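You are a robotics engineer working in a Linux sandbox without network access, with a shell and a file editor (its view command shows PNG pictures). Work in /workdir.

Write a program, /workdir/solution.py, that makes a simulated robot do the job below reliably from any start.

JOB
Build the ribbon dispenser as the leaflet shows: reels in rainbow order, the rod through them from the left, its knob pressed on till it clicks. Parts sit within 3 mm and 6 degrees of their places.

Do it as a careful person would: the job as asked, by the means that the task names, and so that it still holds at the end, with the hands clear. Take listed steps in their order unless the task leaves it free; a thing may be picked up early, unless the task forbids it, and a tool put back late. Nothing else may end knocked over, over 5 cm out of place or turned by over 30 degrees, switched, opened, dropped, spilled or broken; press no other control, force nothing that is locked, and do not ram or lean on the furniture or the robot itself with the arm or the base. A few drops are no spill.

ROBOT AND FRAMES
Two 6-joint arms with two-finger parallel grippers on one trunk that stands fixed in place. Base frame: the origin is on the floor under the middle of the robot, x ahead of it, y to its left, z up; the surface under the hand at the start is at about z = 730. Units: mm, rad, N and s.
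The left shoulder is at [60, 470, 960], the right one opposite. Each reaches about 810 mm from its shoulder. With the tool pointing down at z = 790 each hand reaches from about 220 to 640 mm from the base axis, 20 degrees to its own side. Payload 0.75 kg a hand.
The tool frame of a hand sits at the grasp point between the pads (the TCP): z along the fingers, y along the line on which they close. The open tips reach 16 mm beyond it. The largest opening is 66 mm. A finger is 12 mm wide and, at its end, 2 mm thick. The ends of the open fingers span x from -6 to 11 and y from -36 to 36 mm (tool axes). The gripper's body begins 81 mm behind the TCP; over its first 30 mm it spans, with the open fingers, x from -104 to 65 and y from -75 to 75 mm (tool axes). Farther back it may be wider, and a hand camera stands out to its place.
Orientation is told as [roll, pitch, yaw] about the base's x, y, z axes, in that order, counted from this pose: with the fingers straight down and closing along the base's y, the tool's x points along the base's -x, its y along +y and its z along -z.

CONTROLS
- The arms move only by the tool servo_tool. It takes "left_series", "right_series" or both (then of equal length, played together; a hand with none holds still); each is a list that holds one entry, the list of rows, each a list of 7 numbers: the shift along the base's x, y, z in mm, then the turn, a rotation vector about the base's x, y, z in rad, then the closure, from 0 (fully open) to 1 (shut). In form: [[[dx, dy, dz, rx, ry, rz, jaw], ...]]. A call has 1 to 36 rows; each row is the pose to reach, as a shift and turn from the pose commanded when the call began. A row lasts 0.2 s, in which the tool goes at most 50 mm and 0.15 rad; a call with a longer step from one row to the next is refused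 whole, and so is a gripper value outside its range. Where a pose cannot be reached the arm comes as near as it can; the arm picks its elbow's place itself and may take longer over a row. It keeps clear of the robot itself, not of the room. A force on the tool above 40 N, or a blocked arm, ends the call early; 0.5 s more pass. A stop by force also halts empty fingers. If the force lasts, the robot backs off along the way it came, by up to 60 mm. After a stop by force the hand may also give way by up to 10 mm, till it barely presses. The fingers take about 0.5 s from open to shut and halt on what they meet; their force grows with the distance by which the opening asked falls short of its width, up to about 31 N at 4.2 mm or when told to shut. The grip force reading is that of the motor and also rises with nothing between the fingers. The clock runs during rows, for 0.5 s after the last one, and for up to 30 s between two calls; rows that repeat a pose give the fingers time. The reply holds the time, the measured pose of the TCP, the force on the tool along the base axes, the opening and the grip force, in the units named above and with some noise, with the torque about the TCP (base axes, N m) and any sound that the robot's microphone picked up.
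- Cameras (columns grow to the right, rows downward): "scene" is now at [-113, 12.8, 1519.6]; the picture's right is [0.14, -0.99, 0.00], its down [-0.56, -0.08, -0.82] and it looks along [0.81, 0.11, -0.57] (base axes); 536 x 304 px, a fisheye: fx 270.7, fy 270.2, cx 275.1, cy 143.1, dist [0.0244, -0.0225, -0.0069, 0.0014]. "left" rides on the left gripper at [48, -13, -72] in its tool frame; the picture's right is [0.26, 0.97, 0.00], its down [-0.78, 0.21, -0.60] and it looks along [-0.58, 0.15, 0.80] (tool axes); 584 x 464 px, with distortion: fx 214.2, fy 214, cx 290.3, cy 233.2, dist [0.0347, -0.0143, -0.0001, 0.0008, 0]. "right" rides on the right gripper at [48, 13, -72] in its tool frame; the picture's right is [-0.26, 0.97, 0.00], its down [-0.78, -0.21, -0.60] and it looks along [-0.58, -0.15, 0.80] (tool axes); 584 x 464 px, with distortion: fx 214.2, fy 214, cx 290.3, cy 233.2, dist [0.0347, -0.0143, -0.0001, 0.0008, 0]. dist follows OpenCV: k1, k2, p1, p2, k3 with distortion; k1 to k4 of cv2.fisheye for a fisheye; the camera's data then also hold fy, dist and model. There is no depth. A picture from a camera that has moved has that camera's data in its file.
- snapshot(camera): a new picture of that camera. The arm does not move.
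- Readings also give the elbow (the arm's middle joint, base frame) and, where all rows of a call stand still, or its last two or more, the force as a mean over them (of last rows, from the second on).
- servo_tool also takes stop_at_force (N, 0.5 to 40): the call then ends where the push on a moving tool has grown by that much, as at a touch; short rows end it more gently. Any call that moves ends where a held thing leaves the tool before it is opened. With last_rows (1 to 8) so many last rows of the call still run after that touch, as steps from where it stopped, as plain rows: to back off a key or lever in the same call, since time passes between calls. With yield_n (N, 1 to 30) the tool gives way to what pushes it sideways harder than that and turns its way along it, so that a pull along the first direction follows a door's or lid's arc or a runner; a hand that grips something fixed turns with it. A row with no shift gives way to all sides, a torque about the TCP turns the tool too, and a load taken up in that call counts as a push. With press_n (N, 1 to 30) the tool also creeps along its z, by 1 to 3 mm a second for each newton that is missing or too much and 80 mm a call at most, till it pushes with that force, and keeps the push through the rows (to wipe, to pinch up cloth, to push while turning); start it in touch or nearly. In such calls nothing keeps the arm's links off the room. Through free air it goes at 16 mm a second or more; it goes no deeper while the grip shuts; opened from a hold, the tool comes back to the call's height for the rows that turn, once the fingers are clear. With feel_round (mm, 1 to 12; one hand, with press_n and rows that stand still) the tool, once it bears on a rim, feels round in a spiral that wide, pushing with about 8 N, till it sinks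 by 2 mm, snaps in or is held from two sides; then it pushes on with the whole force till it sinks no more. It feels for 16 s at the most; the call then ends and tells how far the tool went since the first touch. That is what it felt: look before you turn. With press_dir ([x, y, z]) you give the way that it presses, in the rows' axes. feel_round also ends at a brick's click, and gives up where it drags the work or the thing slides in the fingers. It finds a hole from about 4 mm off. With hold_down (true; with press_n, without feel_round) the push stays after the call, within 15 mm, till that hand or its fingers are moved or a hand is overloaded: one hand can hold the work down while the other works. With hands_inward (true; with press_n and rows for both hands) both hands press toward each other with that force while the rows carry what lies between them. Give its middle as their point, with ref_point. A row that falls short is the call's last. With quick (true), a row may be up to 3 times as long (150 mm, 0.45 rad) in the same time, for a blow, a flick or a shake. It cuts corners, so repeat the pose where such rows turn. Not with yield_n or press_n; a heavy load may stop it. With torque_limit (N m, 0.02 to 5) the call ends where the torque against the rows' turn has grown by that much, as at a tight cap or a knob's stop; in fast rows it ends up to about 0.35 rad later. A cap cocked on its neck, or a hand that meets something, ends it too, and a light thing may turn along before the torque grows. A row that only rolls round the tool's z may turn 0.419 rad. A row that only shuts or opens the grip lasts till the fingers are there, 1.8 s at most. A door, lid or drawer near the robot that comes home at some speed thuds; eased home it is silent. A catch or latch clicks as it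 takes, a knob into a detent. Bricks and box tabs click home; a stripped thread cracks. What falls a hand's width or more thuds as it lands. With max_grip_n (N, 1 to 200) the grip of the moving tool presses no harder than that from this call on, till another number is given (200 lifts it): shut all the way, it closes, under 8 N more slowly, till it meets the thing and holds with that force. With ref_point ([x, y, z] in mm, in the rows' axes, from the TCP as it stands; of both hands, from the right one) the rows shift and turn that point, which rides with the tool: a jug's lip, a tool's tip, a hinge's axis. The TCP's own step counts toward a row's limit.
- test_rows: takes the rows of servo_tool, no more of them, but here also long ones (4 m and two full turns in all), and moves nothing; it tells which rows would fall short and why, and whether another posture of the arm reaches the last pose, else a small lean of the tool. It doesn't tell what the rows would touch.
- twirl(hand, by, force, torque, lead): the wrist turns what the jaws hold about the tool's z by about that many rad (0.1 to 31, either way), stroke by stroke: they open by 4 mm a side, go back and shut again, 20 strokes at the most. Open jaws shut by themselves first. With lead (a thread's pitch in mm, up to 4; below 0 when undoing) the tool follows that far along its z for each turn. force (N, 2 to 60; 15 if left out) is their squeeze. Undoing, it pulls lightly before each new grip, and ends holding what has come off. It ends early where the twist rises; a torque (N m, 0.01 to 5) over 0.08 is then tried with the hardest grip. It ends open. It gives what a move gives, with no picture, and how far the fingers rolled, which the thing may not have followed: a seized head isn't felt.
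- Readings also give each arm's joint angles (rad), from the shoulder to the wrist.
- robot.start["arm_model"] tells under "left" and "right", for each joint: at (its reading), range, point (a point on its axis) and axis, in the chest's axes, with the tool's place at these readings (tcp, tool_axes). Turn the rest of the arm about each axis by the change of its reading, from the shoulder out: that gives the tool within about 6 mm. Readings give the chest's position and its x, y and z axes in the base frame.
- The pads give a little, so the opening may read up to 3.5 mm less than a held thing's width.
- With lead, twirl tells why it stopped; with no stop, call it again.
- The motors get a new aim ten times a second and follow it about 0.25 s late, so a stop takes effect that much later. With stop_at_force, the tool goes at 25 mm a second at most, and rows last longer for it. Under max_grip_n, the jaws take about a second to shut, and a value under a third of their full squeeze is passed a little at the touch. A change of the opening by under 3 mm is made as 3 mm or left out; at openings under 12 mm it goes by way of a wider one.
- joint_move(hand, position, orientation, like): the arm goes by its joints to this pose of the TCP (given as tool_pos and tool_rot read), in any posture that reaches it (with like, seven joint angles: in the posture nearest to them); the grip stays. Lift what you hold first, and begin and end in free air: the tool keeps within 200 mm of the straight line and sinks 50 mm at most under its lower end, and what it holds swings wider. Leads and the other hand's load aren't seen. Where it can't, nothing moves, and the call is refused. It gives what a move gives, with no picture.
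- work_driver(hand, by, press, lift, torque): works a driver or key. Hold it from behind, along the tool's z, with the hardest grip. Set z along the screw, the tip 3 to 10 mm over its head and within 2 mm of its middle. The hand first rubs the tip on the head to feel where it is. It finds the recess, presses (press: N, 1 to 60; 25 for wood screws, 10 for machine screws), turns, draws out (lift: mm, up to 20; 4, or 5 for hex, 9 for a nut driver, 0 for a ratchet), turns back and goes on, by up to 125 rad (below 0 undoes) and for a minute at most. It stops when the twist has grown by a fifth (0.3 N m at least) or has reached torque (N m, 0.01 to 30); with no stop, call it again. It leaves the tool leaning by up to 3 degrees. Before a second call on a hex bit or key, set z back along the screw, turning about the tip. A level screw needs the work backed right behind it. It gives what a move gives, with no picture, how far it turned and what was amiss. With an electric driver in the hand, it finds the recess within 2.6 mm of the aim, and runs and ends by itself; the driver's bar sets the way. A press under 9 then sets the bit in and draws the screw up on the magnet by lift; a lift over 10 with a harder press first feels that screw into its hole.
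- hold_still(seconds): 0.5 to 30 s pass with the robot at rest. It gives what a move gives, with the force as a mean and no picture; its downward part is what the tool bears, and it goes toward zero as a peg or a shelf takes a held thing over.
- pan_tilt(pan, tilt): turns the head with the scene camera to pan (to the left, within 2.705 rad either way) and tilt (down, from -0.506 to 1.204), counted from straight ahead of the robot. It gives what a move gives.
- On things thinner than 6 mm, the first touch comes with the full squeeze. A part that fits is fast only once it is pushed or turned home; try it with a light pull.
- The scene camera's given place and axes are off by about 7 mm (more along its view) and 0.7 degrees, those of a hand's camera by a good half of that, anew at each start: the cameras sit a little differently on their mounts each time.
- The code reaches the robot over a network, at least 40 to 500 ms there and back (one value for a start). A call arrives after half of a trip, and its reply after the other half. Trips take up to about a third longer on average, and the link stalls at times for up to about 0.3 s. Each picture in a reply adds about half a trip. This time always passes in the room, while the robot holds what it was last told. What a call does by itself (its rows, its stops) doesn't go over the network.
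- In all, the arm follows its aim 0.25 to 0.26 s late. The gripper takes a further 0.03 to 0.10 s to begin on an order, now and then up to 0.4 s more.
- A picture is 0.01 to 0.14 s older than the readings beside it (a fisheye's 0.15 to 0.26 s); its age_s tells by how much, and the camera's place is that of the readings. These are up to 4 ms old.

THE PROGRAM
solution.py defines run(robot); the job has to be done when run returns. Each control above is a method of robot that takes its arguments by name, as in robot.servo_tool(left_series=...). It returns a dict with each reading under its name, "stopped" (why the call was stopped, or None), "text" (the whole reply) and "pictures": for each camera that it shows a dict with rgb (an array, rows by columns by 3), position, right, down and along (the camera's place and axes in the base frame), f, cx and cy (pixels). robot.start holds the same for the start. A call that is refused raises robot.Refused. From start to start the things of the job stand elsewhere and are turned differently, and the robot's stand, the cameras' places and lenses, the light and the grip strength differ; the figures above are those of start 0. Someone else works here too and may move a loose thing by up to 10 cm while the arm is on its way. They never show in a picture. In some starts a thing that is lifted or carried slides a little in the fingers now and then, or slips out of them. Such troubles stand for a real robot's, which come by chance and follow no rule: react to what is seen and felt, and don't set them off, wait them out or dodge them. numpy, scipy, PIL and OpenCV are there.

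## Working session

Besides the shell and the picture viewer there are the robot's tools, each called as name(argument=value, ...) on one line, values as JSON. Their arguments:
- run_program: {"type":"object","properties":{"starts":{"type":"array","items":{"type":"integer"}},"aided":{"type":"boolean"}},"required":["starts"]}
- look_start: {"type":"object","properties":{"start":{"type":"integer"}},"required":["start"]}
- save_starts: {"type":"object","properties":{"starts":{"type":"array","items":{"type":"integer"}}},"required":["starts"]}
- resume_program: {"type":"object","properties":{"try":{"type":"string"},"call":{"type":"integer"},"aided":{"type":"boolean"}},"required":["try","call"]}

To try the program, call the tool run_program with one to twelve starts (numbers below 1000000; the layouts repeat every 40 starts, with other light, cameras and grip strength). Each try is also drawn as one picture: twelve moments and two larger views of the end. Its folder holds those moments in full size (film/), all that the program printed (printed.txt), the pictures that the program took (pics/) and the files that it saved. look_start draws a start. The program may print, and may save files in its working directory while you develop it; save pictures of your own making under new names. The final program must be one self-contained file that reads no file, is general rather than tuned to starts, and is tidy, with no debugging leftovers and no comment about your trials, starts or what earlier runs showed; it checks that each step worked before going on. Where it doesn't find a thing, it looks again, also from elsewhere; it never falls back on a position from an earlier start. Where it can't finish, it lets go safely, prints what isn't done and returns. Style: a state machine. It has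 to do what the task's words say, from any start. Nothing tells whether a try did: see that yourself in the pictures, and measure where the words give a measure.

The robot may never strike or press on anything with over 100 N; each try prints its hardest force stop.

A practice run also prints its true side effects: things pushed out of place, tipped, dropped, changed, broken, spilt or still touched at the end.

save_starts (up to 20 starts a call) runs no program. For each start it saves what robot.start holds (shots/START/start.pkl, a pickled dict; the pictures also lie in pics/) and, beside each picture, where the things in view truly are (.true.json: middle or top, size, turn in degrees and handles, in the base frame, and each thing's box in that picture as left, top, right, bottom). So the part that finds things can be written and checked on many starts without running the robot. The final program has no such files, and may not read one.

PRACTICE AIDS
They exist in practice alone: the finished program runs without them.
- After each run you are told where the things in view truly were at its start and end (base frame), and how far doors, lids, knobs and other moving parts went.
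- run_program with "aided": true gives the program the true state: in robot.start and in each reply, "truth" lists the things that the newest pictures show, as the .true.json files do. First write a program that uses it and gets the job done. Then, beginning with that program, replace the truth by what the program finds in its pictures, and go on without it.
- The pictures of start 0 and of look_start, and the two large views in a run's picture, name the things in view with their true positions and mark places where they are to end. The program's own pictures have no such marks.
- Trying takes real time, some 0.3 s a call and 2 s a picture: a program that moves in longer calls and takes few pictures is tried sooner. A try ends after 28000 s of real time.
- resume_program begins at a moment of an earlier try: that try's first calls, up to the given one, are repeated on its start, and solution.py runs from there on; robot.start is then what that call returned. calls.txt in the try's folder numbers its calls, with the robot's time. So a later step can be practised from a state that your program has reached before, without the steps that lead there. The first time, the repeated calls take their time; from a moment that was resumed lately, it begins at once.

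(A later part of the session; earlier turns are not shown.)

```bash
cd /workdir; cat src/f_parts.py src/g_bench.py
```

```text
# ---------------------------------------------------------------- parts and how to hold them

TIP, PAD_MIDDLE = 16.0, 2.6
HALF_TURNS = [pose(rotation=turn(np.pi * axis)) for axis in (X, Y, Z)]
SPINS = [pose(rotation=turn(angle * Y)) for angle in np.radians(np.arange(0, 360, 7.5))]
ON_FACE, ON_SIDE = turn(np.pi / 2 * X), turn(np.pi / 2 * Y)


class Grasp:
    """A tool pose on a part: the fingertips reach a given depth beyond a point, leaning about the closing line."""

    def __init__(self, point, closing, lean, depth, width, cost):
        along = turn(np.radians(lean) * closing) @ -Z
        self.pose = pose(point, np.c_[np.cross(closing, along), closing, along]) @ pose((-PAD_MIDDLE, 0, depth - TIP))
        self.width, self.cost = width, cost
        self.opening = min(width + 16, 62 if width < 52 else FULL_OPENING) if width else 0


class Kind:
    """What is known of a kind of part: its grasps, the turns that leave it alike, and the ways it can lie.

    The first of these is the one in which it is set down on the mat."""

    def __init__(self, grasps, symmetries, rests):
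        self.grasps, self.symmetries, self.rests = grasps, symmetries, rests
        self.round = len(symmetries) >= len(SPINS)


LEANS = range(-60, 61, 10)
FACE_GRASPS = [Grasp((0, 0, 46), Y, lean, 14, 10, 0) for lean in LEANS]
CHEEK_KIND = Kind(
    FACE_GRASPS + [Grasp((0, 0, 48), X, lean, depth, 54, 3 - depth / 10) for lean in LEANS for depth in (0, 3, 10)],
    [pose(), HALF_TURNS[2]],
    [pose(), pose((0, 0, 5), ON_FACE), pose((0, 0, 27), ON_SIDE)])
REEL_KIND = Kind(
    [Grasp((0, 0, 0), X, lean, depth, 50, 1 - depth / 10) for lean in LEANS for depth in (4, 7, 10)],
    SPINS + [spin @ HALF_TURNS[2] for spin in SPINS],
    [pose((0, 0, 9), ON_FACE), pose((0, 0, 25))])
ROD_KIND = Kind(
    [Grasp((0, 9, 0), sign * X, sign * lean, depth, 22, 1 - depth / 8)
     for sign in SIGNS for lean in range(-60, 1, 10) for depth in (3, 5, 8)],
    SPINS, [pose((0, 0, 10.9), turn(0.035 * X))])
KNOB_KIND = Kind(
    [Grasp((0, -9, 0), sign * X, sign * lean, depth, 22, 1 - depth / 8)
     for sign in SIGNS for lean in range(-60, 91, 10) for depth in (3, 5, 8)],
    SPINS, [pose((0, 0, 11)), pose((0, 0, 0), ON_FACE.T), pose((0, 0, 19), ON_FACE)])
END_GRASPS = [grasp for grasp in KNOB_KIND.grasps if min(grasp.pose[1, 0], grasp.pose[1, 2]) > 0.45]
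RAIL_KIND = Kind(
    [Grasp((0, offset, 0), X, lean, depth, 22, abs(offset - 36) / 30 + (lean / 50) ** 2 - depth / 5)
     for offset in (-36, -12, 12, 33, 48) for lean in range(-50, 51, 10) for depth in (-1, 1, 3.4)],
    [pose()] + HALF_TURNS, [pose((0, 0, 5)), pose((0, 0, 11), ON_SIDE)])
BACKING_POSES = [Grasp(HEAD_LENGTH * Y + 5.2 * turn(np.radians(lean) * X) @ Y, -X, -lean, 0, 0, 0) for lean in (-40, -50)]


class Part:
    """A loose part: where it is believed to be, in the board frame, or in the tool's while it is held."""

    def __init__(self, name, kind, shape, colour, frame, stands=()):
        self.name, self.kind, self.shape, self.colour = name, kind, shape, colour
        self.pose, self.stands = frame, stands
        self.grasp = self.grip = self.grip_doubt = None
        self.skin = np.vstack([shape.corners[::3], shape.edges[::6, :3]])

    def doubt(self, frame, shift, angle):
        """Covariance of its pose from deviations along the outer axes; a round part's spin is left alone."""
        covariance = spread(shift, angle)
        if self.kind.round:
            keep = np.eye(6)
            keep[3:, 3:] -= 0.999 * np.outer(frame[:3, 1], frame[:3, 1])
            covariance = keep @ covariance @ keep.T
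        return covariance


def misfit(part, frame, place):
    """How far a part's pose is from a place, in mm and degrees, whichever way round it is."""
    if part.kind.round:
        angle = degrees_between(frame[:3, 1], place[:3, 1])
        angle = min(angle, 180 - angle) if part.kind is REEL_KIND else angle
    else:
        angle = min(np.degrees(np.linalg.norm(difference(frame @ other, place)[3:])) for other in part.kind.symmetries)
    return np.linalg.norm(frame[:3, 3] - place[:3, 3]), angle


def tube(sections, spacing):
    """Points on the skin of a tube through rectangular (z, x0, x1, y0, y1) sections."""
    points = []
    for first, last in zip(sections, sections[1:]):
        for z, x0, x1, y0, y1 in np.linspace(first, last, int(abs(first[0] - last[0]) / spacing) + 2):
            xs, ys = (np.linspace(a, b, int((b - a) / spacing) + 2) for a, b in ((x0, x1), (y0, y1)))
            points += [(x, y, z) for x in xs for y in (y0, y1)] + [(x, y, z) for x in (x0, x1) for y in ys[1:-1]]
    return np.array(points)


FINGER_SKIN = np.vstack([tube([(TIP, -3, 8.4, 0, 2.5), (4, -6.5, 11.3, 0, 6), (-20, -15, 17.3, 2, 13)], 4),
                         tube([(-26, -18, 19, 3, 15), (-52, -26, 23, 6, 26), (-80, -24, 22, 6, 26)], 10)])
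BODY_SKIN = np.vstack([tube([(-81, -12, 12, -12, 12), (-81, -40, 25, -28, 28), (-81, -60, 38, -44, 44),
                             (-81, -82, 52, -60, 60), (-81, -104, 65, -75, 75), (-115, -104, 65, -75, 75)], 17),
                       tube([(-135, -70, 60, -55, 55), (-250, -50, 50, -50, 50)], 25),
                       tube([(-66, 38, 62, -24, 24), (-80, 38, 66, -24, 24)], 12)])
SURROUNDINGS = Shape([block((-900, 900), (-1200, 1200), (-50, -6), "mat", traced=False),
                      block((-300, 300), (-900, MAT[2] - 50), (-6, 40), "mat", traced=False),
                      block((-300, 300), (MAT[3] + 80, 900), (-6, 40), "mat", traced=False),
                      block((MAT[1] + 75, 500), (-900, 900), (-6, 270), "mat", traced=False)])


def finger_skin(opening):
    half = FINGER_SKIN + Y * opening / 2
    return np.vstack([half, half * [1, -1, 1]])


def finger_bodies(tool, opening):
    return [(FINGERS[side], tool @ pose(side * Y * opening / 2)) for side in SIGNS]


def clearance(points, bodies, limit):
    """How far the nearest of the points stays outside the bodies, up to a limit."""
    for shape, frame in bodies:
        local = carry(inverse(frame), points)
        near = ((shape.lows < local.max(0) + limit) & (shape.highs > local.min(0) - limit)).all(1)
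        for i in np.flatnonzero(near):
            close = local[((local > shape.lows[i] - limit) & (local < shape.highs[i] + limit)).all(1)]
            if len(close):
                planes = shape.pieces[i].planes
                limit = min(limit, (close @ planes[:, :3].T + planes[:, 3]).max(1).min())
                if limit < 0:
                    return limit
    return limit


def posture_cost(arm, tool):
    """Low for a posture that is upright and far from the arm's limits."""
    q = arm.joints(tool) if tool[2, 2] < -0.3 else None
    if q is None:
        return np.inf
    return (1.5 * (1 + tool[2, 2]) + 2.5 * max(0, 1.4 - q[2]) ** 2 + 40 * max(0, q[1] - 1.05) ** 2
            + 8 * max(0, 0.55 - q[4]) ** 2 + 0.04 * (q[3] ** 2 + q[5] ** 2))


def crowding_cost(tool, grasp, obstacles):
    """Low where the hand has room at a grasp, open and shut, and on its way out."""
    back = tool @ pose(-18 * Z)
    fingers = np.vstack([carry(tool, finger_skin(grasp.width)), carry(tool, finger_skin(grasp.opening)),
                         carry(back, finger_skin(grasp.opening))])
    finger_room = clearance(fingers, obstacles, 3.0)
    body_room = clearance(carry(tool, BODY_SKIN), obstacles, 18.0) if finger_room > 0.5 else 0
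    return np.inf if body_room < 5 else 1.5 * (1 - finger_room / 3) ** 2 + 2 * (1 - body_room / 18) ** 2


class Station:
    """A place where a part is taken or left, with what stands round it.

    The part may have to come in along a long straight lead, and may be let go a little high."""

    def __init__(self, part, frame, obstacles, preference=None, heights=(0,), lead=(0,)):
        self.frames = [frame @ symmetry for symmetry in part.kind.symmetries]
        self.obstacles, self.preference, self.heights, self.lead = obstacles, preference, heights, lead

    def options(self, arm, grip):
        """The reachable poses of the part for a tool pose on it, cheapest first."""
        found = []
        for frame in self.frames:
            cost = max(posture_cost(arm, shifted(frame @ grip, shift)) for shift in self.lead)
            if cost < np.inf:
                cost += self.preference(frame @ grip) if self.preference else 0
                found += [(cost + 0.15 * height, shifted(frame, height * Z)) for height in self.heights]
        return sorted(found, key=lambda option: option[0])

    def best(self, options, grip, grasp, bound=np.inf):
        result = (np.inf, None)
        for cost, frame in options:
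            if cost >= min(result[0], bound):
                break
            cost += crowding_cost(frame @ grip, grasp, self.obstacles)
            result = min(result, (cost, frame), key=lambda option: option[0])
        return result


class Plan:
    def __init__(self, cost=np.inf, arm=None, grasp=None, start=None, end=None):
        self.cost, self.arm, self.grasp, self.start, self.end = cost, arm, grasp, start, end
        self.grip = grasp and inverse(grasp.pose)

    def upset_by(self, grip):
        """Whether the part sits so differently in the fingers that the hand may have no room at the end."""
        change = difference(inverse(grip), inverse(self.grip))
        return np.linalg.norm(change[:3]) > 3.5 or np.linalg.norm(change[3:]) > 0.1


def plan_carry(source, target, arms, grasps, bound=np.inf):
    """The best arm and grasp to take a part from one station to another."""
    candidates = []
    for arm, grasp in itertools.product(arms, grasps):
        takes = source.options(arm, grasp.pose)
        leaves = target.options(arm, grasp.pose) if takes else []
        if leaves:
            candidates.append((grasp.cost + takes[0][0] + leaves[0][0], arm, grasp, takes, leaves))
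    plan = Plan(bound)
    for least, arm, grasp, takes, leaves in sorted(candidates, key=lambda candidate: candidate[0]):
        if least >= plan.cost:
            break
        take, start = source.best(takes, grasp.pose, grasp, plan.cost - grasp.cost - leaves[0][0])
        if start is None:
            continue
        leave, end = target.best(leaves, grasp.pose, grasp, plan.cost - grasp.cost - take)
        if grasp.cost + take + leave < plan.cost:
            plan = Plan(grasp.cost + take + leave, arm, grasp, start, end)
    return plan


# ---------------------------------------------------------------- the workbench as it is believed to be

class Bench:
    """The kit and the arms: keeps the belief of where things are, and moves the hands among them."""

    def __init__(self, robot):
        self.robot = robot
        self.left, self.right = self.arms = [Arm(robot, "left"), Arm(robot, "right")]
        self.base, self.base_doubt = pose(), spread((0.5, 0.5, 0.1), (0.05, 0.05, 0.3))
        self.cheeks = [Part("cheek", CHEEK_KIND, CHEEK, "maple", pose((x, y, 0))) for x, y in CHEEK_STANDS]
        stands = [pose((x, y, 27.3)) for x, y in REEL_STANDS]
        self.reels = [Part("reel", REEL_KIND, REELS[colour], colour, stand, stands) for colour, stand in zip(RAINBOW, stands)]
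        self.rod = Part("rod", ROD_KIND, ROD, "maple", pose(ROD_STAND), [pose(ROD_STAND)])
        self.knob = Part("knob", KNOB_KIND, KNOB, "white", pose(KNOB_STAND), [pose(KNOB_STAND)])
        self.rail = Part("tie rail", RAIL_KIND, RAIL, "walnut", None)
        self.parts = self.cheeks + self.reels + [self.rod, self.knob, self.rail]
        self.working = set(self.arms)

    def resting(self, *without):
        """Everything that is not in a hand, the board and the base first."""
        loose = [(p.shape, p.pose) for p in self.parts if p.pose is not None and p.grip is None and p not in without]
        return [(BOARD, pose()), (BASE, self.base)] + loose

    def on_axis(self, part, frame):
        """Whether a pose has the rod at or in the left bore, or the knob at or on the rod's tip."""
        end = carry(self.base, (0, ROD_END if part is self.rod else -ROD_END, ROD_HEIGHT))
        x, y, z = carry(inverse(frame), end)
        return part in (self.rod, self.knob) and np.hypot(x, z) < 8 and -SHAFT_LENGTH - 12 < y < 20

    def obstacles(self, *without):
        return self.resting(*without) + [(SURROUNDINGS, pose())]

    # ------------------------------------------------------------ looking

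    def in_view(self, view, *without):
        """What a hand's camera has before it."""
        holders = [arm for arm in self.arms if arm.held not in (None, *without)]
        loads = [(arm.held.shape, view.tool @ arm.held.grip if arm is view.arm else arm.load()) for arm in holders]
        return self.resting(*without) + view.fingers + loads

    def look(self, arm, free=True):
        """A picture from a hand, located by what it shows or else by the readings.

        One that is located calibrates the arm, if it is taken out of touch with things or shows that the board slid."""
        view, camera, doubt = arm.snapshot()
        doubt = doubt if free else doubt + spread(0.7, 0.3)
        others = [body for other in self.working - {arm} for body in finger_bodies(other.tool(), other.width)]

        def hold_at(frame):
            view.arm, view.pose, view.tool = arm, frame, frame @ inverse(arm.lens())
            view.fingers = finger_bodies(view.tool, arm.width) + others

        hold_at(camera)
        view.located = locate(view, self.in_view(view), camera, doubt)
        if view.located:
            change = difference(view.pose, camera)
            slid = change @ np.linalg.solve(doubt + 6 * view.covariance + spread(0.7, 0.3), change) > 20
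            for each in self.arms if slid else []:
                each.doubt[:6, :6] += BOARD_SLIDE
            if free or slid:
                arm.calibrate(view)
        hold_at(view.pose if view.located else camera)
        balance(view, self.in_view(view))
        return view

    def sight(self, view, part, carrier=np.eye(4)):
        return view, self.in_view(view, part), carrier

    def refine_base(self, views):
        sights = [(view, [body for body in self.in_view(view) if body[0] is not BASE], pose()) for view in views]
        doubt = self.base_doubt + spread((0.15, 0.15, 0.02), (0.01, 0.01, 0.08))
        frame, doubt, _, share = fit_body(BASE, sights, self.base, doubt, (3, 2))
        if share > GOOD_SHARE:
            self.base, self.base_doubt = frame, 4 * doubt

    def coloured(self, part, frame, view):
        """The share of a part's visible faces that have its colours, were it at the given pose."""
        seen, colours = face_colours(view, part.shape, frame, self.sight(view, part)[1])
        return resembles(view, seen, colours).sum() / (len(seen) + 5)

    def refit(self, part, views, shift=(2, 2, 0.5), angle=(1.5, 1.5, 3)):
        """Fits a resting part near its believed pose; tells whether it is there."""
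        doubt = part.doubt(part.pose, shift, angle)
        sights = [self.sight(view, part) for view in views]
        frame, _, _, share = fit_body(part.shape, sights, part.pose, doubt, (9, 5, 3, 2))
        there = share > GOOD_SHARE and max(self.coloured(part, frame, view) for view in views) > GOOD_COLOUR / 2
        if there:
            part.pose = frame
        return there

    def spot(self, part, view, likely=()):
        """Searches for a part near likely poses and all over a view; tells whether it was found."""
        sight, best = self.sight(view, part), 0
        lying = sightings(view, sight[1], part.shape, part.colour, part.kind.rests)[:6]
        guesses = [(frame, (5, 5, 1), (2, 2, 8)) for filled, frame in lying if filled > 0.4]
        for frame, shift, angle in guesses + [(frame, 4, 5) for frame in likely]:
            frame, _, score, share = fit_body(part.shape, [sight], frame, part.doubt(frame, shift, angle), (12, 8, 5, 3, 2))
            if score > best and share > GOOD_SHARE and self.coloured(part, frame, view) > GOOD_COLOUR:
                part.pose, best = frame, score
        return best > 0

    def sort_reels(self, views):
        """Names the reels by the colours seen on them and puts them in rainbow order."""
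        hues = []
        for reel in self.reels:
            seen = np.vstack([tint(face_colours(view, reel.shape, reel.pose, self.sight(view, reel)[1])[0]) - view.neutral
                              for view in views])
            hues.append(unit(seen[np.linalg.norm(seen, axis=1) > 0.25].sum(0)))
        wanted = unit(tint(np.array([COLOURS[colour] for colour in RAINBOW], float)))
        self.reels = [self.reels[i] for i in linear_sum_assignment(-wanted @ np.transpose(hues))[1]]
        for reel, colour in zip(self.reels, RAINBOW):
            reel.name, reel.colour, reel.shape = colour + " reel", colour, REELS[colour]

    def note_grip(self, part, grasp, view):
        """Measures how a part sits in the fingers that have just shut on it."""
        doubt = part.doubt(part.pose, (1.5, 1.5, 0.5), (2, 2, 2))
        frame, doubt, _, _ = fit_body(part.shape, [self.sight(view, part)], part.pose, doubt, (6, 3, 2))
        axes = both(view.tool[:3, :3])
        part.grasp, part.grip, view.arm.held = grasp, inverse(view.tool) @ frame, part
        part.grip_doubt = 2 * axes.T @ doubt @ axes + part.doubt(part.grip, 0.3, 0.4)

    def watch_grip(self, view):
        """Updates how the held part sits in the fingers, where it may have sunk or swung; tells whether it is seen."""
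        part = view.arm.held
        sights = [self.sight(view, part, view.tool)]
        steady = part.grip_doubt + part.doubt(part.grip, 0.15, 0.2)
        slid = part.grip_doubt + part.doubt(part.grip, (4, 0.5, 4), (1.5, 7, 1.5))
        grip, doubt, score, share = fit_body(part.shape, sights, part.grip, steady, (3, 2))
        score, down = 1.12 * score, unit(view.tool[2, :3] * [-1, 0, -1])
        for swings in ((0,), (10, -10, 22, -22), (40, -40, 65, -65)):
            for swing, fall in itertools.product(np.radians(swings), (0, 7, 14, 21)):
                start = shifted(turned_about(part.grip, (PAD_MIDDLE, 0, TIP - 8), swing * Y), fall * down)
                fit = fit_body(part.shape, sights, start, slid, (18, 12, 7, 4, 2))
                if fit[2] > score and fit[3] > share:
                    grip, doubt, score, share = fit
            if share > SURE_SHARE:
                break
        if share > GOOD_SHARE:
            part.grip, part.grip_doubt = grip, 2 * doubt
        return share > GOOD_SHARE

    def seen_load(self, arm, free=True):
        """The held part's pose by a new picture."""
        view = self.look(arm, free)
        self.watch_grip(view)
        return view.tool @ arm.held.grip

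    # ------------------------------------------------------------ moving

    def room(self, arm, q):
        """The free space round a hand and its load at a posture, up to 20 mm."""
        points = [finger_skin(max(arm.width, arm.opening) if arm.held is None else arm.width)[::2], BODY_SKIN]
        if arm.held is not None:
            points.append(carry(arm.held.grip, arm.held.skin))
        return clearance(carry(arm.tool(q), np.vstack(points)), self.obstacles(), 20.0)

    def travel(self, arm, goal):
        """Takes a hand from free air to a pose in free air, over whatever lies between."""
        for other in self.working - {arm}:
            if other.held is None:
                self.park(other)
        self.working.add(arm)
        arm.get_in_step()
        here, end = arm.tool(), arm.joints(goal, nearly=True)
        for height in (0, 90, 120, 150, 180, 220):
            tops = [shifted(frame, max(height - frame[2, 3], 0) * Z) for frame in (here, goal)]
            rise = arm.line(tops[:1], 30) if height > here[2, 3] else []
            fall = arm.line([goal], 30, tops[1]) if height > goal[2, 3] else []
            swing = arm.swing(rise[-1] if rise else arm.angles, arm.joints(tops[1], nearly=True))
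            needed = min(18, self.room(arm, arm.angles) + 0.1 * height, self.room(arm, end) + 0.1 * height) - 0.5
            if all(self.room(arm, q) > needed for q in swing):
                break
        arm.follow(rise + swing + fall)

    def park(self, arm):
        """Puts an empty hand away at its own side."""
        self.working.discard(arm)
        arm.get_in_step()
        here = arm.tool()
        rise = arm.line([shifted(here, max(170 - here[2, 3], 1) * Z)], 30)
        home = arm.linkage.backward(pose((270, -arm.side * 60, 30), FINGERS_DOWN))[0]
        arm.follow(rise + arm.swing(rise[-1], home))

    def unload(self):
        """Takes the push off what the hands touch, both together."""
        drive({arm: arm.pressing(arm.tool()[:3, 3], [(arm.tool(), np.zeros(3), 4)]) for arm in self.working})

    def viewpoint(self, arm, target, distance, heading=0.0, tilt=0.5):
        """The tool pose whose camera looks at a point, tilted from the vertical toward a heading."""
        axes = turn(heading * Z) @ turn((0.63 - tilt) * Y) @ FINGERS_DOWN
        sight = axes @ arm.mount[:3, 2]
        return pose(np.asarray(target) - distance * sight - axes @ arm.mount[:3, 3], axes)

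    def lookouts(self, near):
        """Arms and tool poses from which to search the table, beginning round a point."""
        spots = [np.array([x, y, 0.0]) for x in (-110, 60) for y in range(-330, 400, 140)]
        spots.sort(key=lambda spot: np.linalg.norm(spot - near))
        close = [(near * [1, 1, 0], heading, 0.45) for heading in (0, 1.2, -1.2)]
        for spot, heading, tilt in close + [(spot, 0, 0.55) for spot in spots] + [(spot, 1.4, 0.3) for spot in spots]:
            options = [(arm, self.viewpoint(arm, spot, 215, -arm.side * heading, tilt + more))
                       for more in (0, 0.25, 0.5) for arm in self.arms]
            costs = [posture_cost(arm, tool) + 0.15 * rank for rank, (arm, tool) in enumerate(options)]
            if min(costs) < np.inf:
                yield options[np.argmin(costs)]

    def over_the_base(self):
        """An arm and a tool pose from which to see each end of the dispenser, and its middle."""
        for y in (-85, 0, 85):
            options = [(arm, self.viewpoint(arm, (0, y, 55), 170, 0, tilt))
                       for tilt in (0.5, 0.7, 0.9) for arm in self.arms]
            yield min(options, key=lambda option: posture_cost(*option) + 0.5 * (option[0] not in self.working))

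    def lowered(self, part, frame):
        """The part as it is turned, brought down onto a free spot of the mat."""
        spot = [place for place in self.free_places(part) + [frame] if not any(place is stand for stand in part.stands)][0]
        frame = pose(spot[:3, 3], frame[:3, :3])
        return shifted(frame, -carry(frame, part.shape.corners)[:, 2].min() * Z)

    def free_places(self, part):
        """Poses in which a part can be set down clear of everything else."""
        others = self.resting(part)[1:]
        places = [pose((x, y, 0)) @ part.kind.rests[0] for y in sorted(range(-180, 200, 45), key=abs) for x in (-105, -150, 100)]
        places = [place for place in places if clearance(carry(place, part.skin), [(FIXTURES, pose())] + others, 20) == 20]
        return [place for place in part.stands if clearance(carry(place, part.skin), others, 5) == 5] + places

    def reach(self, arm, goal, tolerance=1.0, pace=10.0, tries=3):
        """Moves in a straight line to a tool pose in free air, and corrects what is left."""
        for _ in range(tries):
            arm.move(goal, pace=pace)
            if np.linalg.norm(difference(goal, arm.tool())[:3]) < tolerance:
                break
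```

```bash
cd /workdir; cat src/h_job.py
```

```text
# ---------------------------------------------------------------- the job

SURVEY_VIEWS = ((0.0, 0.6, 270), (1.3, 0.6, 210), (0.0, 1.0, 240), (-1.2, 0.5, 200), (-2.2, 0.35, 190), (0.3, 0.25, 200))
HEAD_POSES = ((0.0, 0.75), (0.3, 0.65), (-0.3, 0.65), (0.0, 1.0))
REGRASP_COST = 1.5
MOST_SETBACKS = 10
KNOB_FORCES, STEADY_FORCE = (6, 11, 16, 21, 25, 29, 33, 37, 41), 16
CHEEK_SEAT = BASE_TOP - TAB_DEPTH


def camera_toward_robot(tool):
    """A preference for poses whose camera sees the work from the front."""
    return 0.5 * (1 + tool[0, 0])


def camera_at_left(tool):
    return 0.5 * (1 - tool[1, 0])


def offsets_round(step, way):
    """Shifts to try across a way: none at first, then a ring of them."""
    first = unit(np.cross(way, X))
    angles = np.array([0, 3, 1.5, 4.5, 0.75, 3.75, 2.25, 5.25]) * np.pi / 3
    ring = step * (np.outer(np.cos(angles), first) + np.outer(np.sin(angles), np.cross(way, first)))
    return np.vstack([np.zeros((2, 3)), ring])


class Task:
    """A line of the leaflet: a part, its place on the base, and the state that puts it there."""

    def __init__(self, part, place, state, arms, grasps=None, **manner):
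        self.part, self.place, self.state, self.arms = part, pose(place), state, arms
        self.grasps, self.manner = grasps or part.kind.grasps, {"preference": camera_toward_robot, **manner}
        self.done, self.setbacks = False, 0


class Job:
    """The state machine: each state does one thing, checks it, and returns the next state."""

    def __init__(self, robot):
        self.robot = robot
        self.bench = Bench(robot)
        self.head_poses = list(HEAD_POSES)
        self.scene = robot.start["pictures"]["scene"]
        self.tasks, self.inspected = [], False
        self.task = self.part = self.plan = self.arm = self.delivery = self.clear = self.view = None

    def run(self, state=None):
        state = state or self.find_kit
        while state:
            state = self.step(state)

    def step(self, state):
        try:
            return state()
        except (Interrupted, self.robot.Refused) as trouble:
            print(trouble)
            if state == self.finish:
                return self.report
            if self.task is None:
                return self.turn_head
            self.task.setbacks += 1
            return self.recover if self.task.setbacks <= 2 * MOST_SETBACKS else self.finish

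    # ------------------------------------------------------------ getting to know the table

    def find_kit(self):
        board, match = find_board(View(self.scene), self.bench.resting())
        if match < 0.45:
            return self.turn_head
        for arm in self.bench.arms:
            arm.place_board(board)
        return self.survey

    def turn_head(self):
        if not self.head_poses:
            print("the kit is not to be made out")
            return self.finish
        pan, tilt = self.head_poses.pop(0)
        self.robot.pan_tilt(pan=pan, tilt=tilt)
        self.robot.hold_still(seconds=0.5)
        self.scene = self.robot.snapshot(camera="scene")["pictures"]["scene"]
        return self.find_kit

    def survey(self):
        """Calibrates each arm with views of the kit, in which it also tells the reels apart and looks for the rail."""
        bench, views = self.bench, []
        for arm in (bench.right, bench.left):
            target = np.clip(carry(arm.root, (400, -arm.side * 290, 0)), (-70, -220, 0), (30, 260, 0))
            seen = []
            for heading, tilt, distance in SURVEY_VIEWS:
                bench.travel(arm, bench.viewpoint(arm, target, distance, -arm.side * heading, tilt))
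                seen += [view for view in [bench.look(arm)] if view.located]
            if len(seen) < 3:
                raise Interrupted(f"the {arm.name} camera does not make out the kit")
            views += seen
        bench.refine_base(views)
        bench.sort_reels(views)
        any(bench.spot(bench.rail, view) for view in views)
        self.tasks = self.leaflet()
        return self.choose

    def leaflet(self):
        bench = self.bench
        cheeks = [Task(cheek, (0, side * CHEEK_Y, CHEEK_SEAT), self.seat_cheek, bench.arms, FACE_GRASPS)
                  for cheek, side in zip(bench.cheeks, SIGNS)]
        reels = [Task(reel, (0, (2.5 - i) * POCKET_PITCH, REEL_REST), self.lay_reel, bench.arms, heights=(0, 2, 4, 6, 8))
                 for i, reel in enumerate(bench.reels)]
        return cheeks + reels + [
            Task(bench.rod, (0, ROD_END, ROD_HEIGHT), self.thread_rod, [bench.left], preference=camera_at_left,
                 lead=np.outer(np.linspace(0, SHAFT_LENGTH + 13, 4), Y)),
            Task(bench.knob, (0, -ROD_END, ROD_HEIGHT), self.offer_knob, [bench.right], END_GRASPS, preference=None),
            Task(bench.rail, (0, 0, CHEEK_SEAT + CHEEK_TOP + 5), self.fit_rail, bench.arms)]

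    def choose(self):
        """Picks the leaflet's next line. The work so far is inspected before the rod and the rail, and at the end."""
        task = next((task for task in self.tasks if not task.done), None)
        if not self.inspected and (task is None or task.part in (self.bench.rod, self.bench.rail)):
            return self.inspect
        if task is None or task.setbacks > MOST_SETBACKS:
            return self.finish
        self.task, self.part = task, task.part
        return self.find if self.part.pose is None or task.setbacks else self.prepare

    def inspect(self):
        """Measures the parts that were placed. One that is off is done again, unless a later one locks it in."""
        bench = self.bench
        views = []
        for arm, tool in bench.over_the_base():
            arm.opening = FULL_OPENING
            bench.travel(arm, tool)
            views.append(bench.look(arm))
        bench.refine_base(views)
        locked = [part for holder, parts in ((bench.rod, bench.cheeks + bench.reels), (bench.knob, [bench.rod]))
                  if holder.pose is not None and bench.on_axis(holder, holder.pose) for part in parts]
        for task in self.tasks:
            if task.done and not self.seen_in_place(task, views) and task.part not in locked:
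                task.done = False
                task.setbacks += 1
        self.inspected = True
        return self.choose

    def in_place(self, task):
        shift, angle = misfit(task.part, task.part.pose, self.bench.base @ task.place)
        return shift <= 2.5 and angle <= 5 and (task.part is not self.bench.knob or self.clicked())

    def seen_in_place(self, task, views):
        there = self.bench.refit(task.part, views, (1.5, 1.5, 1.5), (2, 2, 2)) and self.in_place(task)
        say('inspect', task.part.name, there, difference(task.part.pose, self.bench.base @ task.place)[:3])
        if not there:
            print(f"the {task.part.name} is not seen to sit as it should")
        return there

    # ------------------------------------------------------------ fetching a part

    def find(self):
        """Looks for the part from one place after another."""
        bench, part = self.bench, self.part
        near = np.array([-100.0, 0, 0]) if part.pose is None else carry(part.pose, part.shape.corners).mean(0)
        likely = [frame for frame in [part.pose, bench.base @ self.task.place, *part.stands] if frame is not None]
        part.pose = None
        for arm, tool in bench.lookouts(near):
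            arm.opening = FULL_OPENING
            bench.travel(arm, tool)
            if bench.spot(part, bench.look(arm), likely):
                return self.prepare
        print(f"the {part.name} is nowhere to be seen")
        return self.finish

    def stations(self):
        """The part's place in the dispenser, and the free spots where it can be set down."""
        bench, task, part = self.bench, self.task, self.part
        obstacles = bench.obstacles(part)
        return (Station(part, bench.base @ task.place, obstacles, **task.manner),
                [Station(part, place, obstacles, task.manner["preference"]) for place in bench.free_places(part)])

    def prepare(self):
        """Plans to carry the part to its place, or to a free spot first where it has to be taken anew."""
        bench, task, part = self.bench, self.task, self.part
        task.done = self.in_place(task)
        if task.done:
            return self.choose
        target, rests = self.stations()
        source = Station(part, part.pose, target.obstacles, target.preference)
        self.plan, self.delivery = plan_carry(source, target, task.arms, task.grasps), task.state
        bound = self.plan.cost - REGRASP_COST
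        for rest in rests if bound > 1 and not bench.on_axis(part, part.pose) else []:
            second = plan_carry(rest, target, task.arms, task.grasps, bound)
            first = plan_carry(source, rest, bench.arms, part.kind.grasps, bound - second.cost)
            if first.arm is not None:
                self.plan, self.delivery, bound = first, self.set_down, first.cost + second.cost - 0.3
        if self.plan.arm is None:
            raise Interrupted(f"no grasp is found for the {part.name}")
        self.arm, self.inspected = self.plan.arm, False
        return self.take

    def take(self):
        """Shuts a hand on the part, after seeing it from above and again between the fingers."""
        bench, arm, part, grasp = self.bench, self.arm, self.part, self.plan.grasp
        part.pose, arm.opening = self.plan.start, grasp.opening
        bench.travel(arm, part.pose @ grasp.pose @ pose(-50 * Z))
        if not bench.refit(part, [bench.look(arm)]):
            raise Interrupted(f"the {part.name} is not where it was")
        bench.reach(arm, part.pose @ grasp.pose, 1.5)
        if not bench.refit(part, [bench.look(arm)], (1, 1, 0.3)):
            raise Interrupted(f"the {part.name} is not between the fingers")
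        arm.set_opening(0)
        if not arm.grips(grasp):
            raise Interrupted(f"the fingers missed the {part.name}")
        bench.note_grip(part, grasp, bench.look(arm, free=False))
        if bench.on_axis(part, part.pose):
            self.clear = shifted(arm.load(), 20 * arm.side * Y)
            return self.push_rod if part is bench.rod else self.centre_rod if self.clicked() else self.withdraw
        self.clear = shifted(arm.load(), 35 * Z)
        arm.move(arm.holding(self.clear), pace=8, free=False)
        return self.review_grip

    def review_grip(self):
        """Keeps to the plan if the part sits in the fingers as it was meant to; else finds where it can still go."""
        bench, arm, part = self.bench, self.arm, self.part
        giving_up = not bench.watch_grip(bench.look(arm)) or self.task.setbacks > MOST_SETBACKS
        if giving_up or self.plan.upset_by(part.grip):
            target, rests = self.stations()
            choices = [(self.task.state, target)] * (self.delivery != self.set_down and not giving_up)
            grip = inverse(part.grip)
            for self.delivery, station in choices + [(self.set_down, rest) for rest in rests]:
                end = station.best(station.options(arm, grip), grip, part.grasp)[1]
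                if end is not None:
                    self.plan.end, self.plan.grip = end, part.grip
                    break
            else:
                self.plan.end, self.plan.grip = bench.lowered(part, arm.load()), part.grip
        return self.delivery

    def approach(self, offset):
        """Carries the part to an offset from its end pose and looks again at it and the base; gives that pose."""
        bench, arm, base = self.bench, self.arm, self.bench.base
        self.clear = shifted(self.plan.end, offset)
        bench.travel(arm, arm.holding(self.clear))
        self.view = bench.look(arm)
        if self.delivery != self.set_down:
            bench.refine_base([self.view])
            self.plan.end = bench.base @ inverse(base) @ self.plan.end
        self.confirm_grip(self.view)
        return self.plan.end

    def confirm_grip(self, view):
        seen = self.bench.watch_grip(view) or self.delivery == self.set_down
        if not seen or self.plan.upset_by(self.part.grip):
            raise Interrupted(f"the {self.part.name} has slid in the fingers")

    def release(self):
        bench, arm, part = self.bench, self.arm, self.part
        bench.unload()
        part.pose, part.grip, arm.held = self.plan.end, None, None
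        arm.set_opening(part.grasp.opening)
        arm.move(arm.tool() @ pose(-50 * Z), pace=8, free=False)
        return self.check

    def check(self):
        """Sees whether the part has stayed where it was left."""
        bench, task, part = self.bench, self.task, self.part
        views = [bench.look(self.arm)]
        if self.delivery == self.set_down:
            if not bench.refit(part, views, (1.5, 1.5, 1.5), (2, 2, 2)):
                raise Interrupted(f"the {part.name} is not where it was set down")
            return self.choose
        part.pose = pose((bench.base @ task.place)[:3, 3], part.pose[:3, :3])
        task.done = self.seen_in_place(task, views)
        if not task.done:
            raise Interrupted(f"the {part.name} has to be done again")
        return self.choose

    # ------------------------------------------------------------ putting each kind of part in its place

    def set_down(self):
        arm, end = self.arm, self.approach(25 * Z)
        self.bench.reach(arm, arm.holding(shifted(end, 4 * Z)), 1.5)
        self.bench.seen_load(arm)
        arm.press(end[:3, 3], (arm.holding(end), -Z, 4))
        return self.release

    def seat_cheek(self):
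        """Dips a corner of the tab into the slot, slides it against two walls, and rights the cheek going down."""
        bench, arm, end = self.bench, self.arm, self.approach(30 * Z)
        sides = np.array([1, np.sign(end[1, 3]), 1])
        top = shifted(end, TAB_DEPTH * Z)
        corner = top[:3, 3] - sides * (18, 5, 0)

        def stage(shift, inward, backward, force=(0, 0, 0), rows=0):
            leaning = turned_about(top, corner, np.radians([inward * sides[1], -backward, 0]))
            return arm.holding(shifted(leaning, sides * shift)), sides * force, rows

        arm.move(stage((3, 2, 5), 6, 6)[0], pace=5)
        bench.seen_load(arm)
        bench.reach(arm, stage((3, 2, 2.5), 6, 6)[0], 1.2, 4)
        arm.press(corner, stage((3, 2, -1), 6, 6, (0, 0, -1.5), 3), stage((3, -1, -1.5), 6, 6, (0, -3, -1.5), 5),
                  stage((3, 0, -3), 4, 6, (0, -1, -1), 3), stage((-1, 0, -3), 1, 6, (-1.5, 0, -1), 5),
                  stage((-1, 0, -6), 0, 3, (-1.5, 0, -2), 3), stage((0, 0, -TAB_DEPTH), 0, 0, (0, 0, -3), 5))
        if bench.seen_load(arm, free=False)[2, 3] > end[2, 3] + 2.5:
            raise Interrupted("the cheek has not gone into its slot")
        return self.release

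    def lay_reel(self):
        bench, arm, end = self.bench, self.arm, self.approach(32 * Z)
        bench.reach(arm, arm.holding(pose(np.r_[end[:2, 3], REEL_REST + 16.5], end[:3, :3])), 1.0, 6)
        arm.move(arm.holding(end), pace=4, free=False)
        if bench.seen_load(arm, free=False)[2, 3] > max(end[2, 3], REEL_REST + 5) + 3:
            raise Interrupted(f"the {self.part.name} has not gone into its pocket")
        return self.release

    def threaded(self, depth, beside=0.0):
        """The rod through the left bore, aimed at or beside the right one, its tip so far past the left cheek's face."""
        far, near = (carry(cheek.pose, BORE_HEIGHT * Z) for cheek in self.bench.cheeks)
        axis, axes = unit(near - far - beside), self.plan.end[:3, :3]
        return pose(near + (SHAFT_LENGTH + 5 - depth) * axis, turn(np.cross(axes[:, 1], axis)) @ axes)

    def depth(self):
        return self.threaded(0)[1, 3] - self.arm.load()[1, 3]

    def thread_rod(self):
        self.approach((SHAFT_LENGTH + 13) * Y)
        return self.push_rod

    def enter(self, aim, mouths, depth, in_sight=True):
        """Tries poses at an opening's mouth in turn, till a light push takes the held part in to a depth."""
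        for mouth in mouths:
            for _ in range(4):
                short, beside = aim.go(shifted(mouth, -9 * aim.way), shifted(mouth, -3.5 * aim.way))
                if beside < 0.8:
                    break
            more = np.clip(short, 0, 4)
            if aim.go(shifted(mouth, (depth + more) * aim.way))[0] - more < 3:
                return
            aim.go(shifted(mouth, -9 * aim.way))
            view = self.bench.look(self.arm, free=in_sight)
            if in_sight:
                self.confirm_grip(view)
        raise Interrupted(f"the {self.part.name} does not go in")

    def push_rod(self):
        """Finds the left bore with the tip, pushes the rod through the reels, and finds the right bore."""
        aim = Aim(self.arm, -Y, -SHAFT_LENGTH * Y)
        home = SHAFT_LENGTH + CHEEK_Y + 5.6 - ROD_END
        if self.depth() < 6:
            self.enter(aim, [shifted(self.threaded(0), shift) for shift in offsets_round(1.5, Y)], 10)
        for depth in np.linspace(25, 2 * CHEEK_Y - 15, 8):
            if depth > self.depth() and aim.go(self.threaded(depth))[0] > 6:
                raise Interrupted("the rod has met a reel")
        if self.depth() < 2 * CHEEK_Y + 6:
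            self.enter(aim, [self.threaded(2 * CHEEK_Y, shift) for shift in offsets_round(2.2, Y)], 10, in_sight=False)
        for _ in range(3):
            more = home - self.depth()
            if abs(more) > 0.7 and aim.go(self.threaded(home + np.clip(more / 4, -2, 2)))[0] > 6:
                raise Interrupted("the rod has not gone through the right cheek")
        return self.release

    def offer_knob(self):
        """Brings the knob to the rod's end and measures where that is."""
        self.approach((0, -30, 28))
        self.bench.refit(self.bench.rod, [self.view], (0.7, 2, 0.4), (0.2, 0.2, 0.3))
        return self.back_rod

    def back_rod(self):
        """Sets the left hand's shut fingertips behind the rod's head, where that is to end."""
        bench, arm, rod = self.bench, self.bench.left, self.bench.rod
        station = Station(rod, pose(carry(bench.base, (0, ROD_END, ROD_HEIGHT))), bench.obstacles(rod))
        plan = plan_carry(station, station, [arm], BACKING_POSES)
        if plan.arm is None:
            raise Interrupted("the rod's head cannot be reached")
        home, arm.opening = plan.end @ plan.grasp.pose, 0
        bench.travel(arm, shifted(home, 25 * Y))
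        if not bench.refit(rod, [bench.look(arm)], (0.5, 2, 0.4), (0.2, 0.2, 0.3)):
            raise Interrupted("the rod's head is not where it was")
        proud = max(rod.pose[1, 3] - plan.end[1, 3], 0)
        bench.reach(arm, shifted(home, (5 + proud) * Y), 1.0, 6)
        bench.look(arm)
        bench.reach(arm, home, 0.8, 3)
        rod.pose = shifted(rod.pose, -proud * Y)
        return self.set_knob

    def set_knob(self):
        """Feels the knob onto the rod's tip."""
        bench, arm = self.bench, self.arm
        tip = pose(carry(bench.rod.pose, -SHAFT_LENGTH * Y), self.plan.end[:3, :3])
        self.clear = shifted(tip, -15 * Y)
        bench.left.heard = bench.right.heard = ""
        bench.reach(arm, arm.holding(self.clear), 1.5, 6)
        self.confirm_grip(bench.look(arm))
        self.enter(Aim(arm, Y, np.zeros(3)), [shifted(tip, shift) for shift in offsets_round(1.5, Y)], 8)
        return self.press_knob

    def press_knob(self):
        """Both hands push along the rod, harder each time, till the knob clicks.

        What the arms cannot keep up is given as a short push on top of a steady one."""
        bench = self.bench
        homes = {arm: arm.tool() for arm in bench.arms}
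        for force in KNOB_FORCES:
            given = {arm: (arm.tool() - home)[1, 3] for arm, home in homes.items()}
            if self.clicked() or given[bench.right] - given[bench.left] > 9:
                break
            steady = min(force, STEADY_FORCE)
            stages = ((steady, 4), (force, 1), (force, 1), (steady, 1))
            with contextlib.suppress(Halted):
                drive({arm: arm.pressing(arm.tool()[:3, 3], [
                    (shifted(home, given[arm] * Y), push * np.array([0, -arm.side, -0.08]), rows) for push, rows in stages])
                    for arm, home in homes.items()})
            say('force', force, [difference(a.tool(), homes[a])[:3] for a in bench.arms])
        bench.unload()
        if not self.clicked():
            raise Interrupted("the knob has not clicked")
        return self.centre_rod

    def clicked(self):
        return any(sound in arm.heard for sound in ("snap", "click") for arm in self.bench.arms)

    def centre_rod(self):
        """Takes the left hand away and, by the knob, shifts the rod to the middle of its play."""
        bench, arm = self.bench, self.arm
        if bench.left in bench.working:
            bench.left.move(shifted(bench.left.tool(), 20 * Y), pace=6, free=False)
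            bench.park(bench.left)
        bench.seen_load(arm, free=False)
        start = arm.tool()
        for _ in range(4):
            more = self.plan.end[1, 3] - arm.load()[1, 3]
            if abs(more) > 0.7:
                arm.move(shifted(start, ((arm.tool() - start)[1, 3] + more) * Y), pace=3, free=False)
                bench.unload()
        bench.rod.pose = shifted(bench.rod.pose, (arm.load()[1, 3] + 2 * ROD_END - bench.rod.pose[1, 3]) * Y)
        return self.release

    def fit_rail(self):
        """Lowers the rail onto the pegs, one end a little ahead of the other, and presses it level."""
        bench, arm = self.bench, self.arm
        end = self.approach(25 * Z)
        bench.reach(arm, arm.holding(shifted(end, 18 * Z)), 1.5, 6)
        view = bench.look(arm)
        bench.watch_grip(view)
        for cheek in bench.cheeks:
            bench.refit(cheek, [view], (0.3, 0.3, 0.1), (0.3, 0.2, 0.2))
        first, second = sorted((carry(cheek.pose, PEG_TIP * Z) for cheek in bench.cheeks),
                               key=lambda peg: -peg @ arm.tool()[:3, 0])
        way = unit((second - first) * [1, 1, 0])
        axes = turn(np.cross(end[:3, 1] * np.sign(end[:3, 1] @ way), way)) @ end[:3, :3]
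        beside = offsets_round(1.0, Z)[self.task.setbacks % 10]

        def over(share, height):
            """The tilted rail with its lower hole so high over the first peg, and shifted by a share toward the second."""
            middle = first + CHEEK_Y * way + share * (second - first - 2 * CHEEK_Y * way) * [1, 1, 0] + beside
            return pose(middle + (7 + height) * Z, turn(2 / CHEEK_Y * np.cross(way, Z)) @ axes)

        aim = Aim(arm, -Z, CHEEK_Y * Y, -CHEEK_Y * Y)
        for _ in range(5):
            if aim.go(over(0.3, 10), over(0.3, 4))[1] < 0.7:
                break
        aim.go(over(0.3, -1), over(0.7, -3), over(0.7, -8))
        arm.press(end[:3, 3], (arm.holding(pose(np.r_[over(0.5, 0)[:2, 3], end[2, 3]], axes)), -3 * Z, 5))
        shift, angle = misfit(bench.rail, bench.seen_load(arm, free=False), end)
        if shift > 2.5 or angle > 2:
            raise Interrupted("the rail has not gone onto both pegs")
        return self.release

    # ------------------------------------------------------------ trouble, and the end

    def recover(self):
        """Backs the empty hands out, and goes on according to whether the part is still held."""
        bench = self.bench
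        for arm in bench.working:
            if arm.held is not None and not arm.grips():
                arm.held.pose, arm.held.grip, arm.held = arm.load(), None, None
        bench.unload()
        for arm in bench.working:
            if arm.held is None and bench.room(arm, arm.angles) < 20:
                if arm.opening > 0 or arm is self.arm:
                    arm.set_opening(max(arm.opening, min(arm.width + 14, FULL_OPENING)))
                arm.move(arm.tool() @ pose(-40 * Z), pace=8, free=False)
        if self.part.grip is not None:
            return self.centre_rod if self.part is bench.knob and self.clicked() else self.withdraw
        return self.choose if self.task.done or self.task.setbacks > MOST_SETBACKS else self.find

    def withdraw(self):
        """Draws the held part back the way it went in."""
        bench, arm, part = self.bench, self.arm, self.part
        if part is bench.rod and bench.on_axis(part, arm.load()):
            aim = Aim(arm, Y, -SHAFT_LENGTH * Y)
            for depth in np.linspace(self.depth(), -16, int(self.depth() / 20) + 3)[1:]:
                aim.go(self.threaded(depth))
        else:
            arm.move(arm.holding(self.clear), pace=6, free=False)
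        return self.review_grip

    def finish(self):
        """Lets go of what is still held and puts the hands away."""
        for arm in list(self.bench.working):
            if arm.held is not None:
                arm.held.grip, arm.held = None, None
                arm.set_opening(min(arm.width + 14, FULL_OPENING))
                arm.move(arm.tool() @ pose(-40 * Z), pace=8, free=False)
            self.bench.park(arm)
        return self.report

    def report(self):
        missing = [task.part.name for task in self.tasks if not task.done] if self.tasks else ["the whole dispenser"]
        print("not done: " + ", ".join(missing) if missing else "the dispenser is built")


def run(robot):
    Job(robot).run()
```

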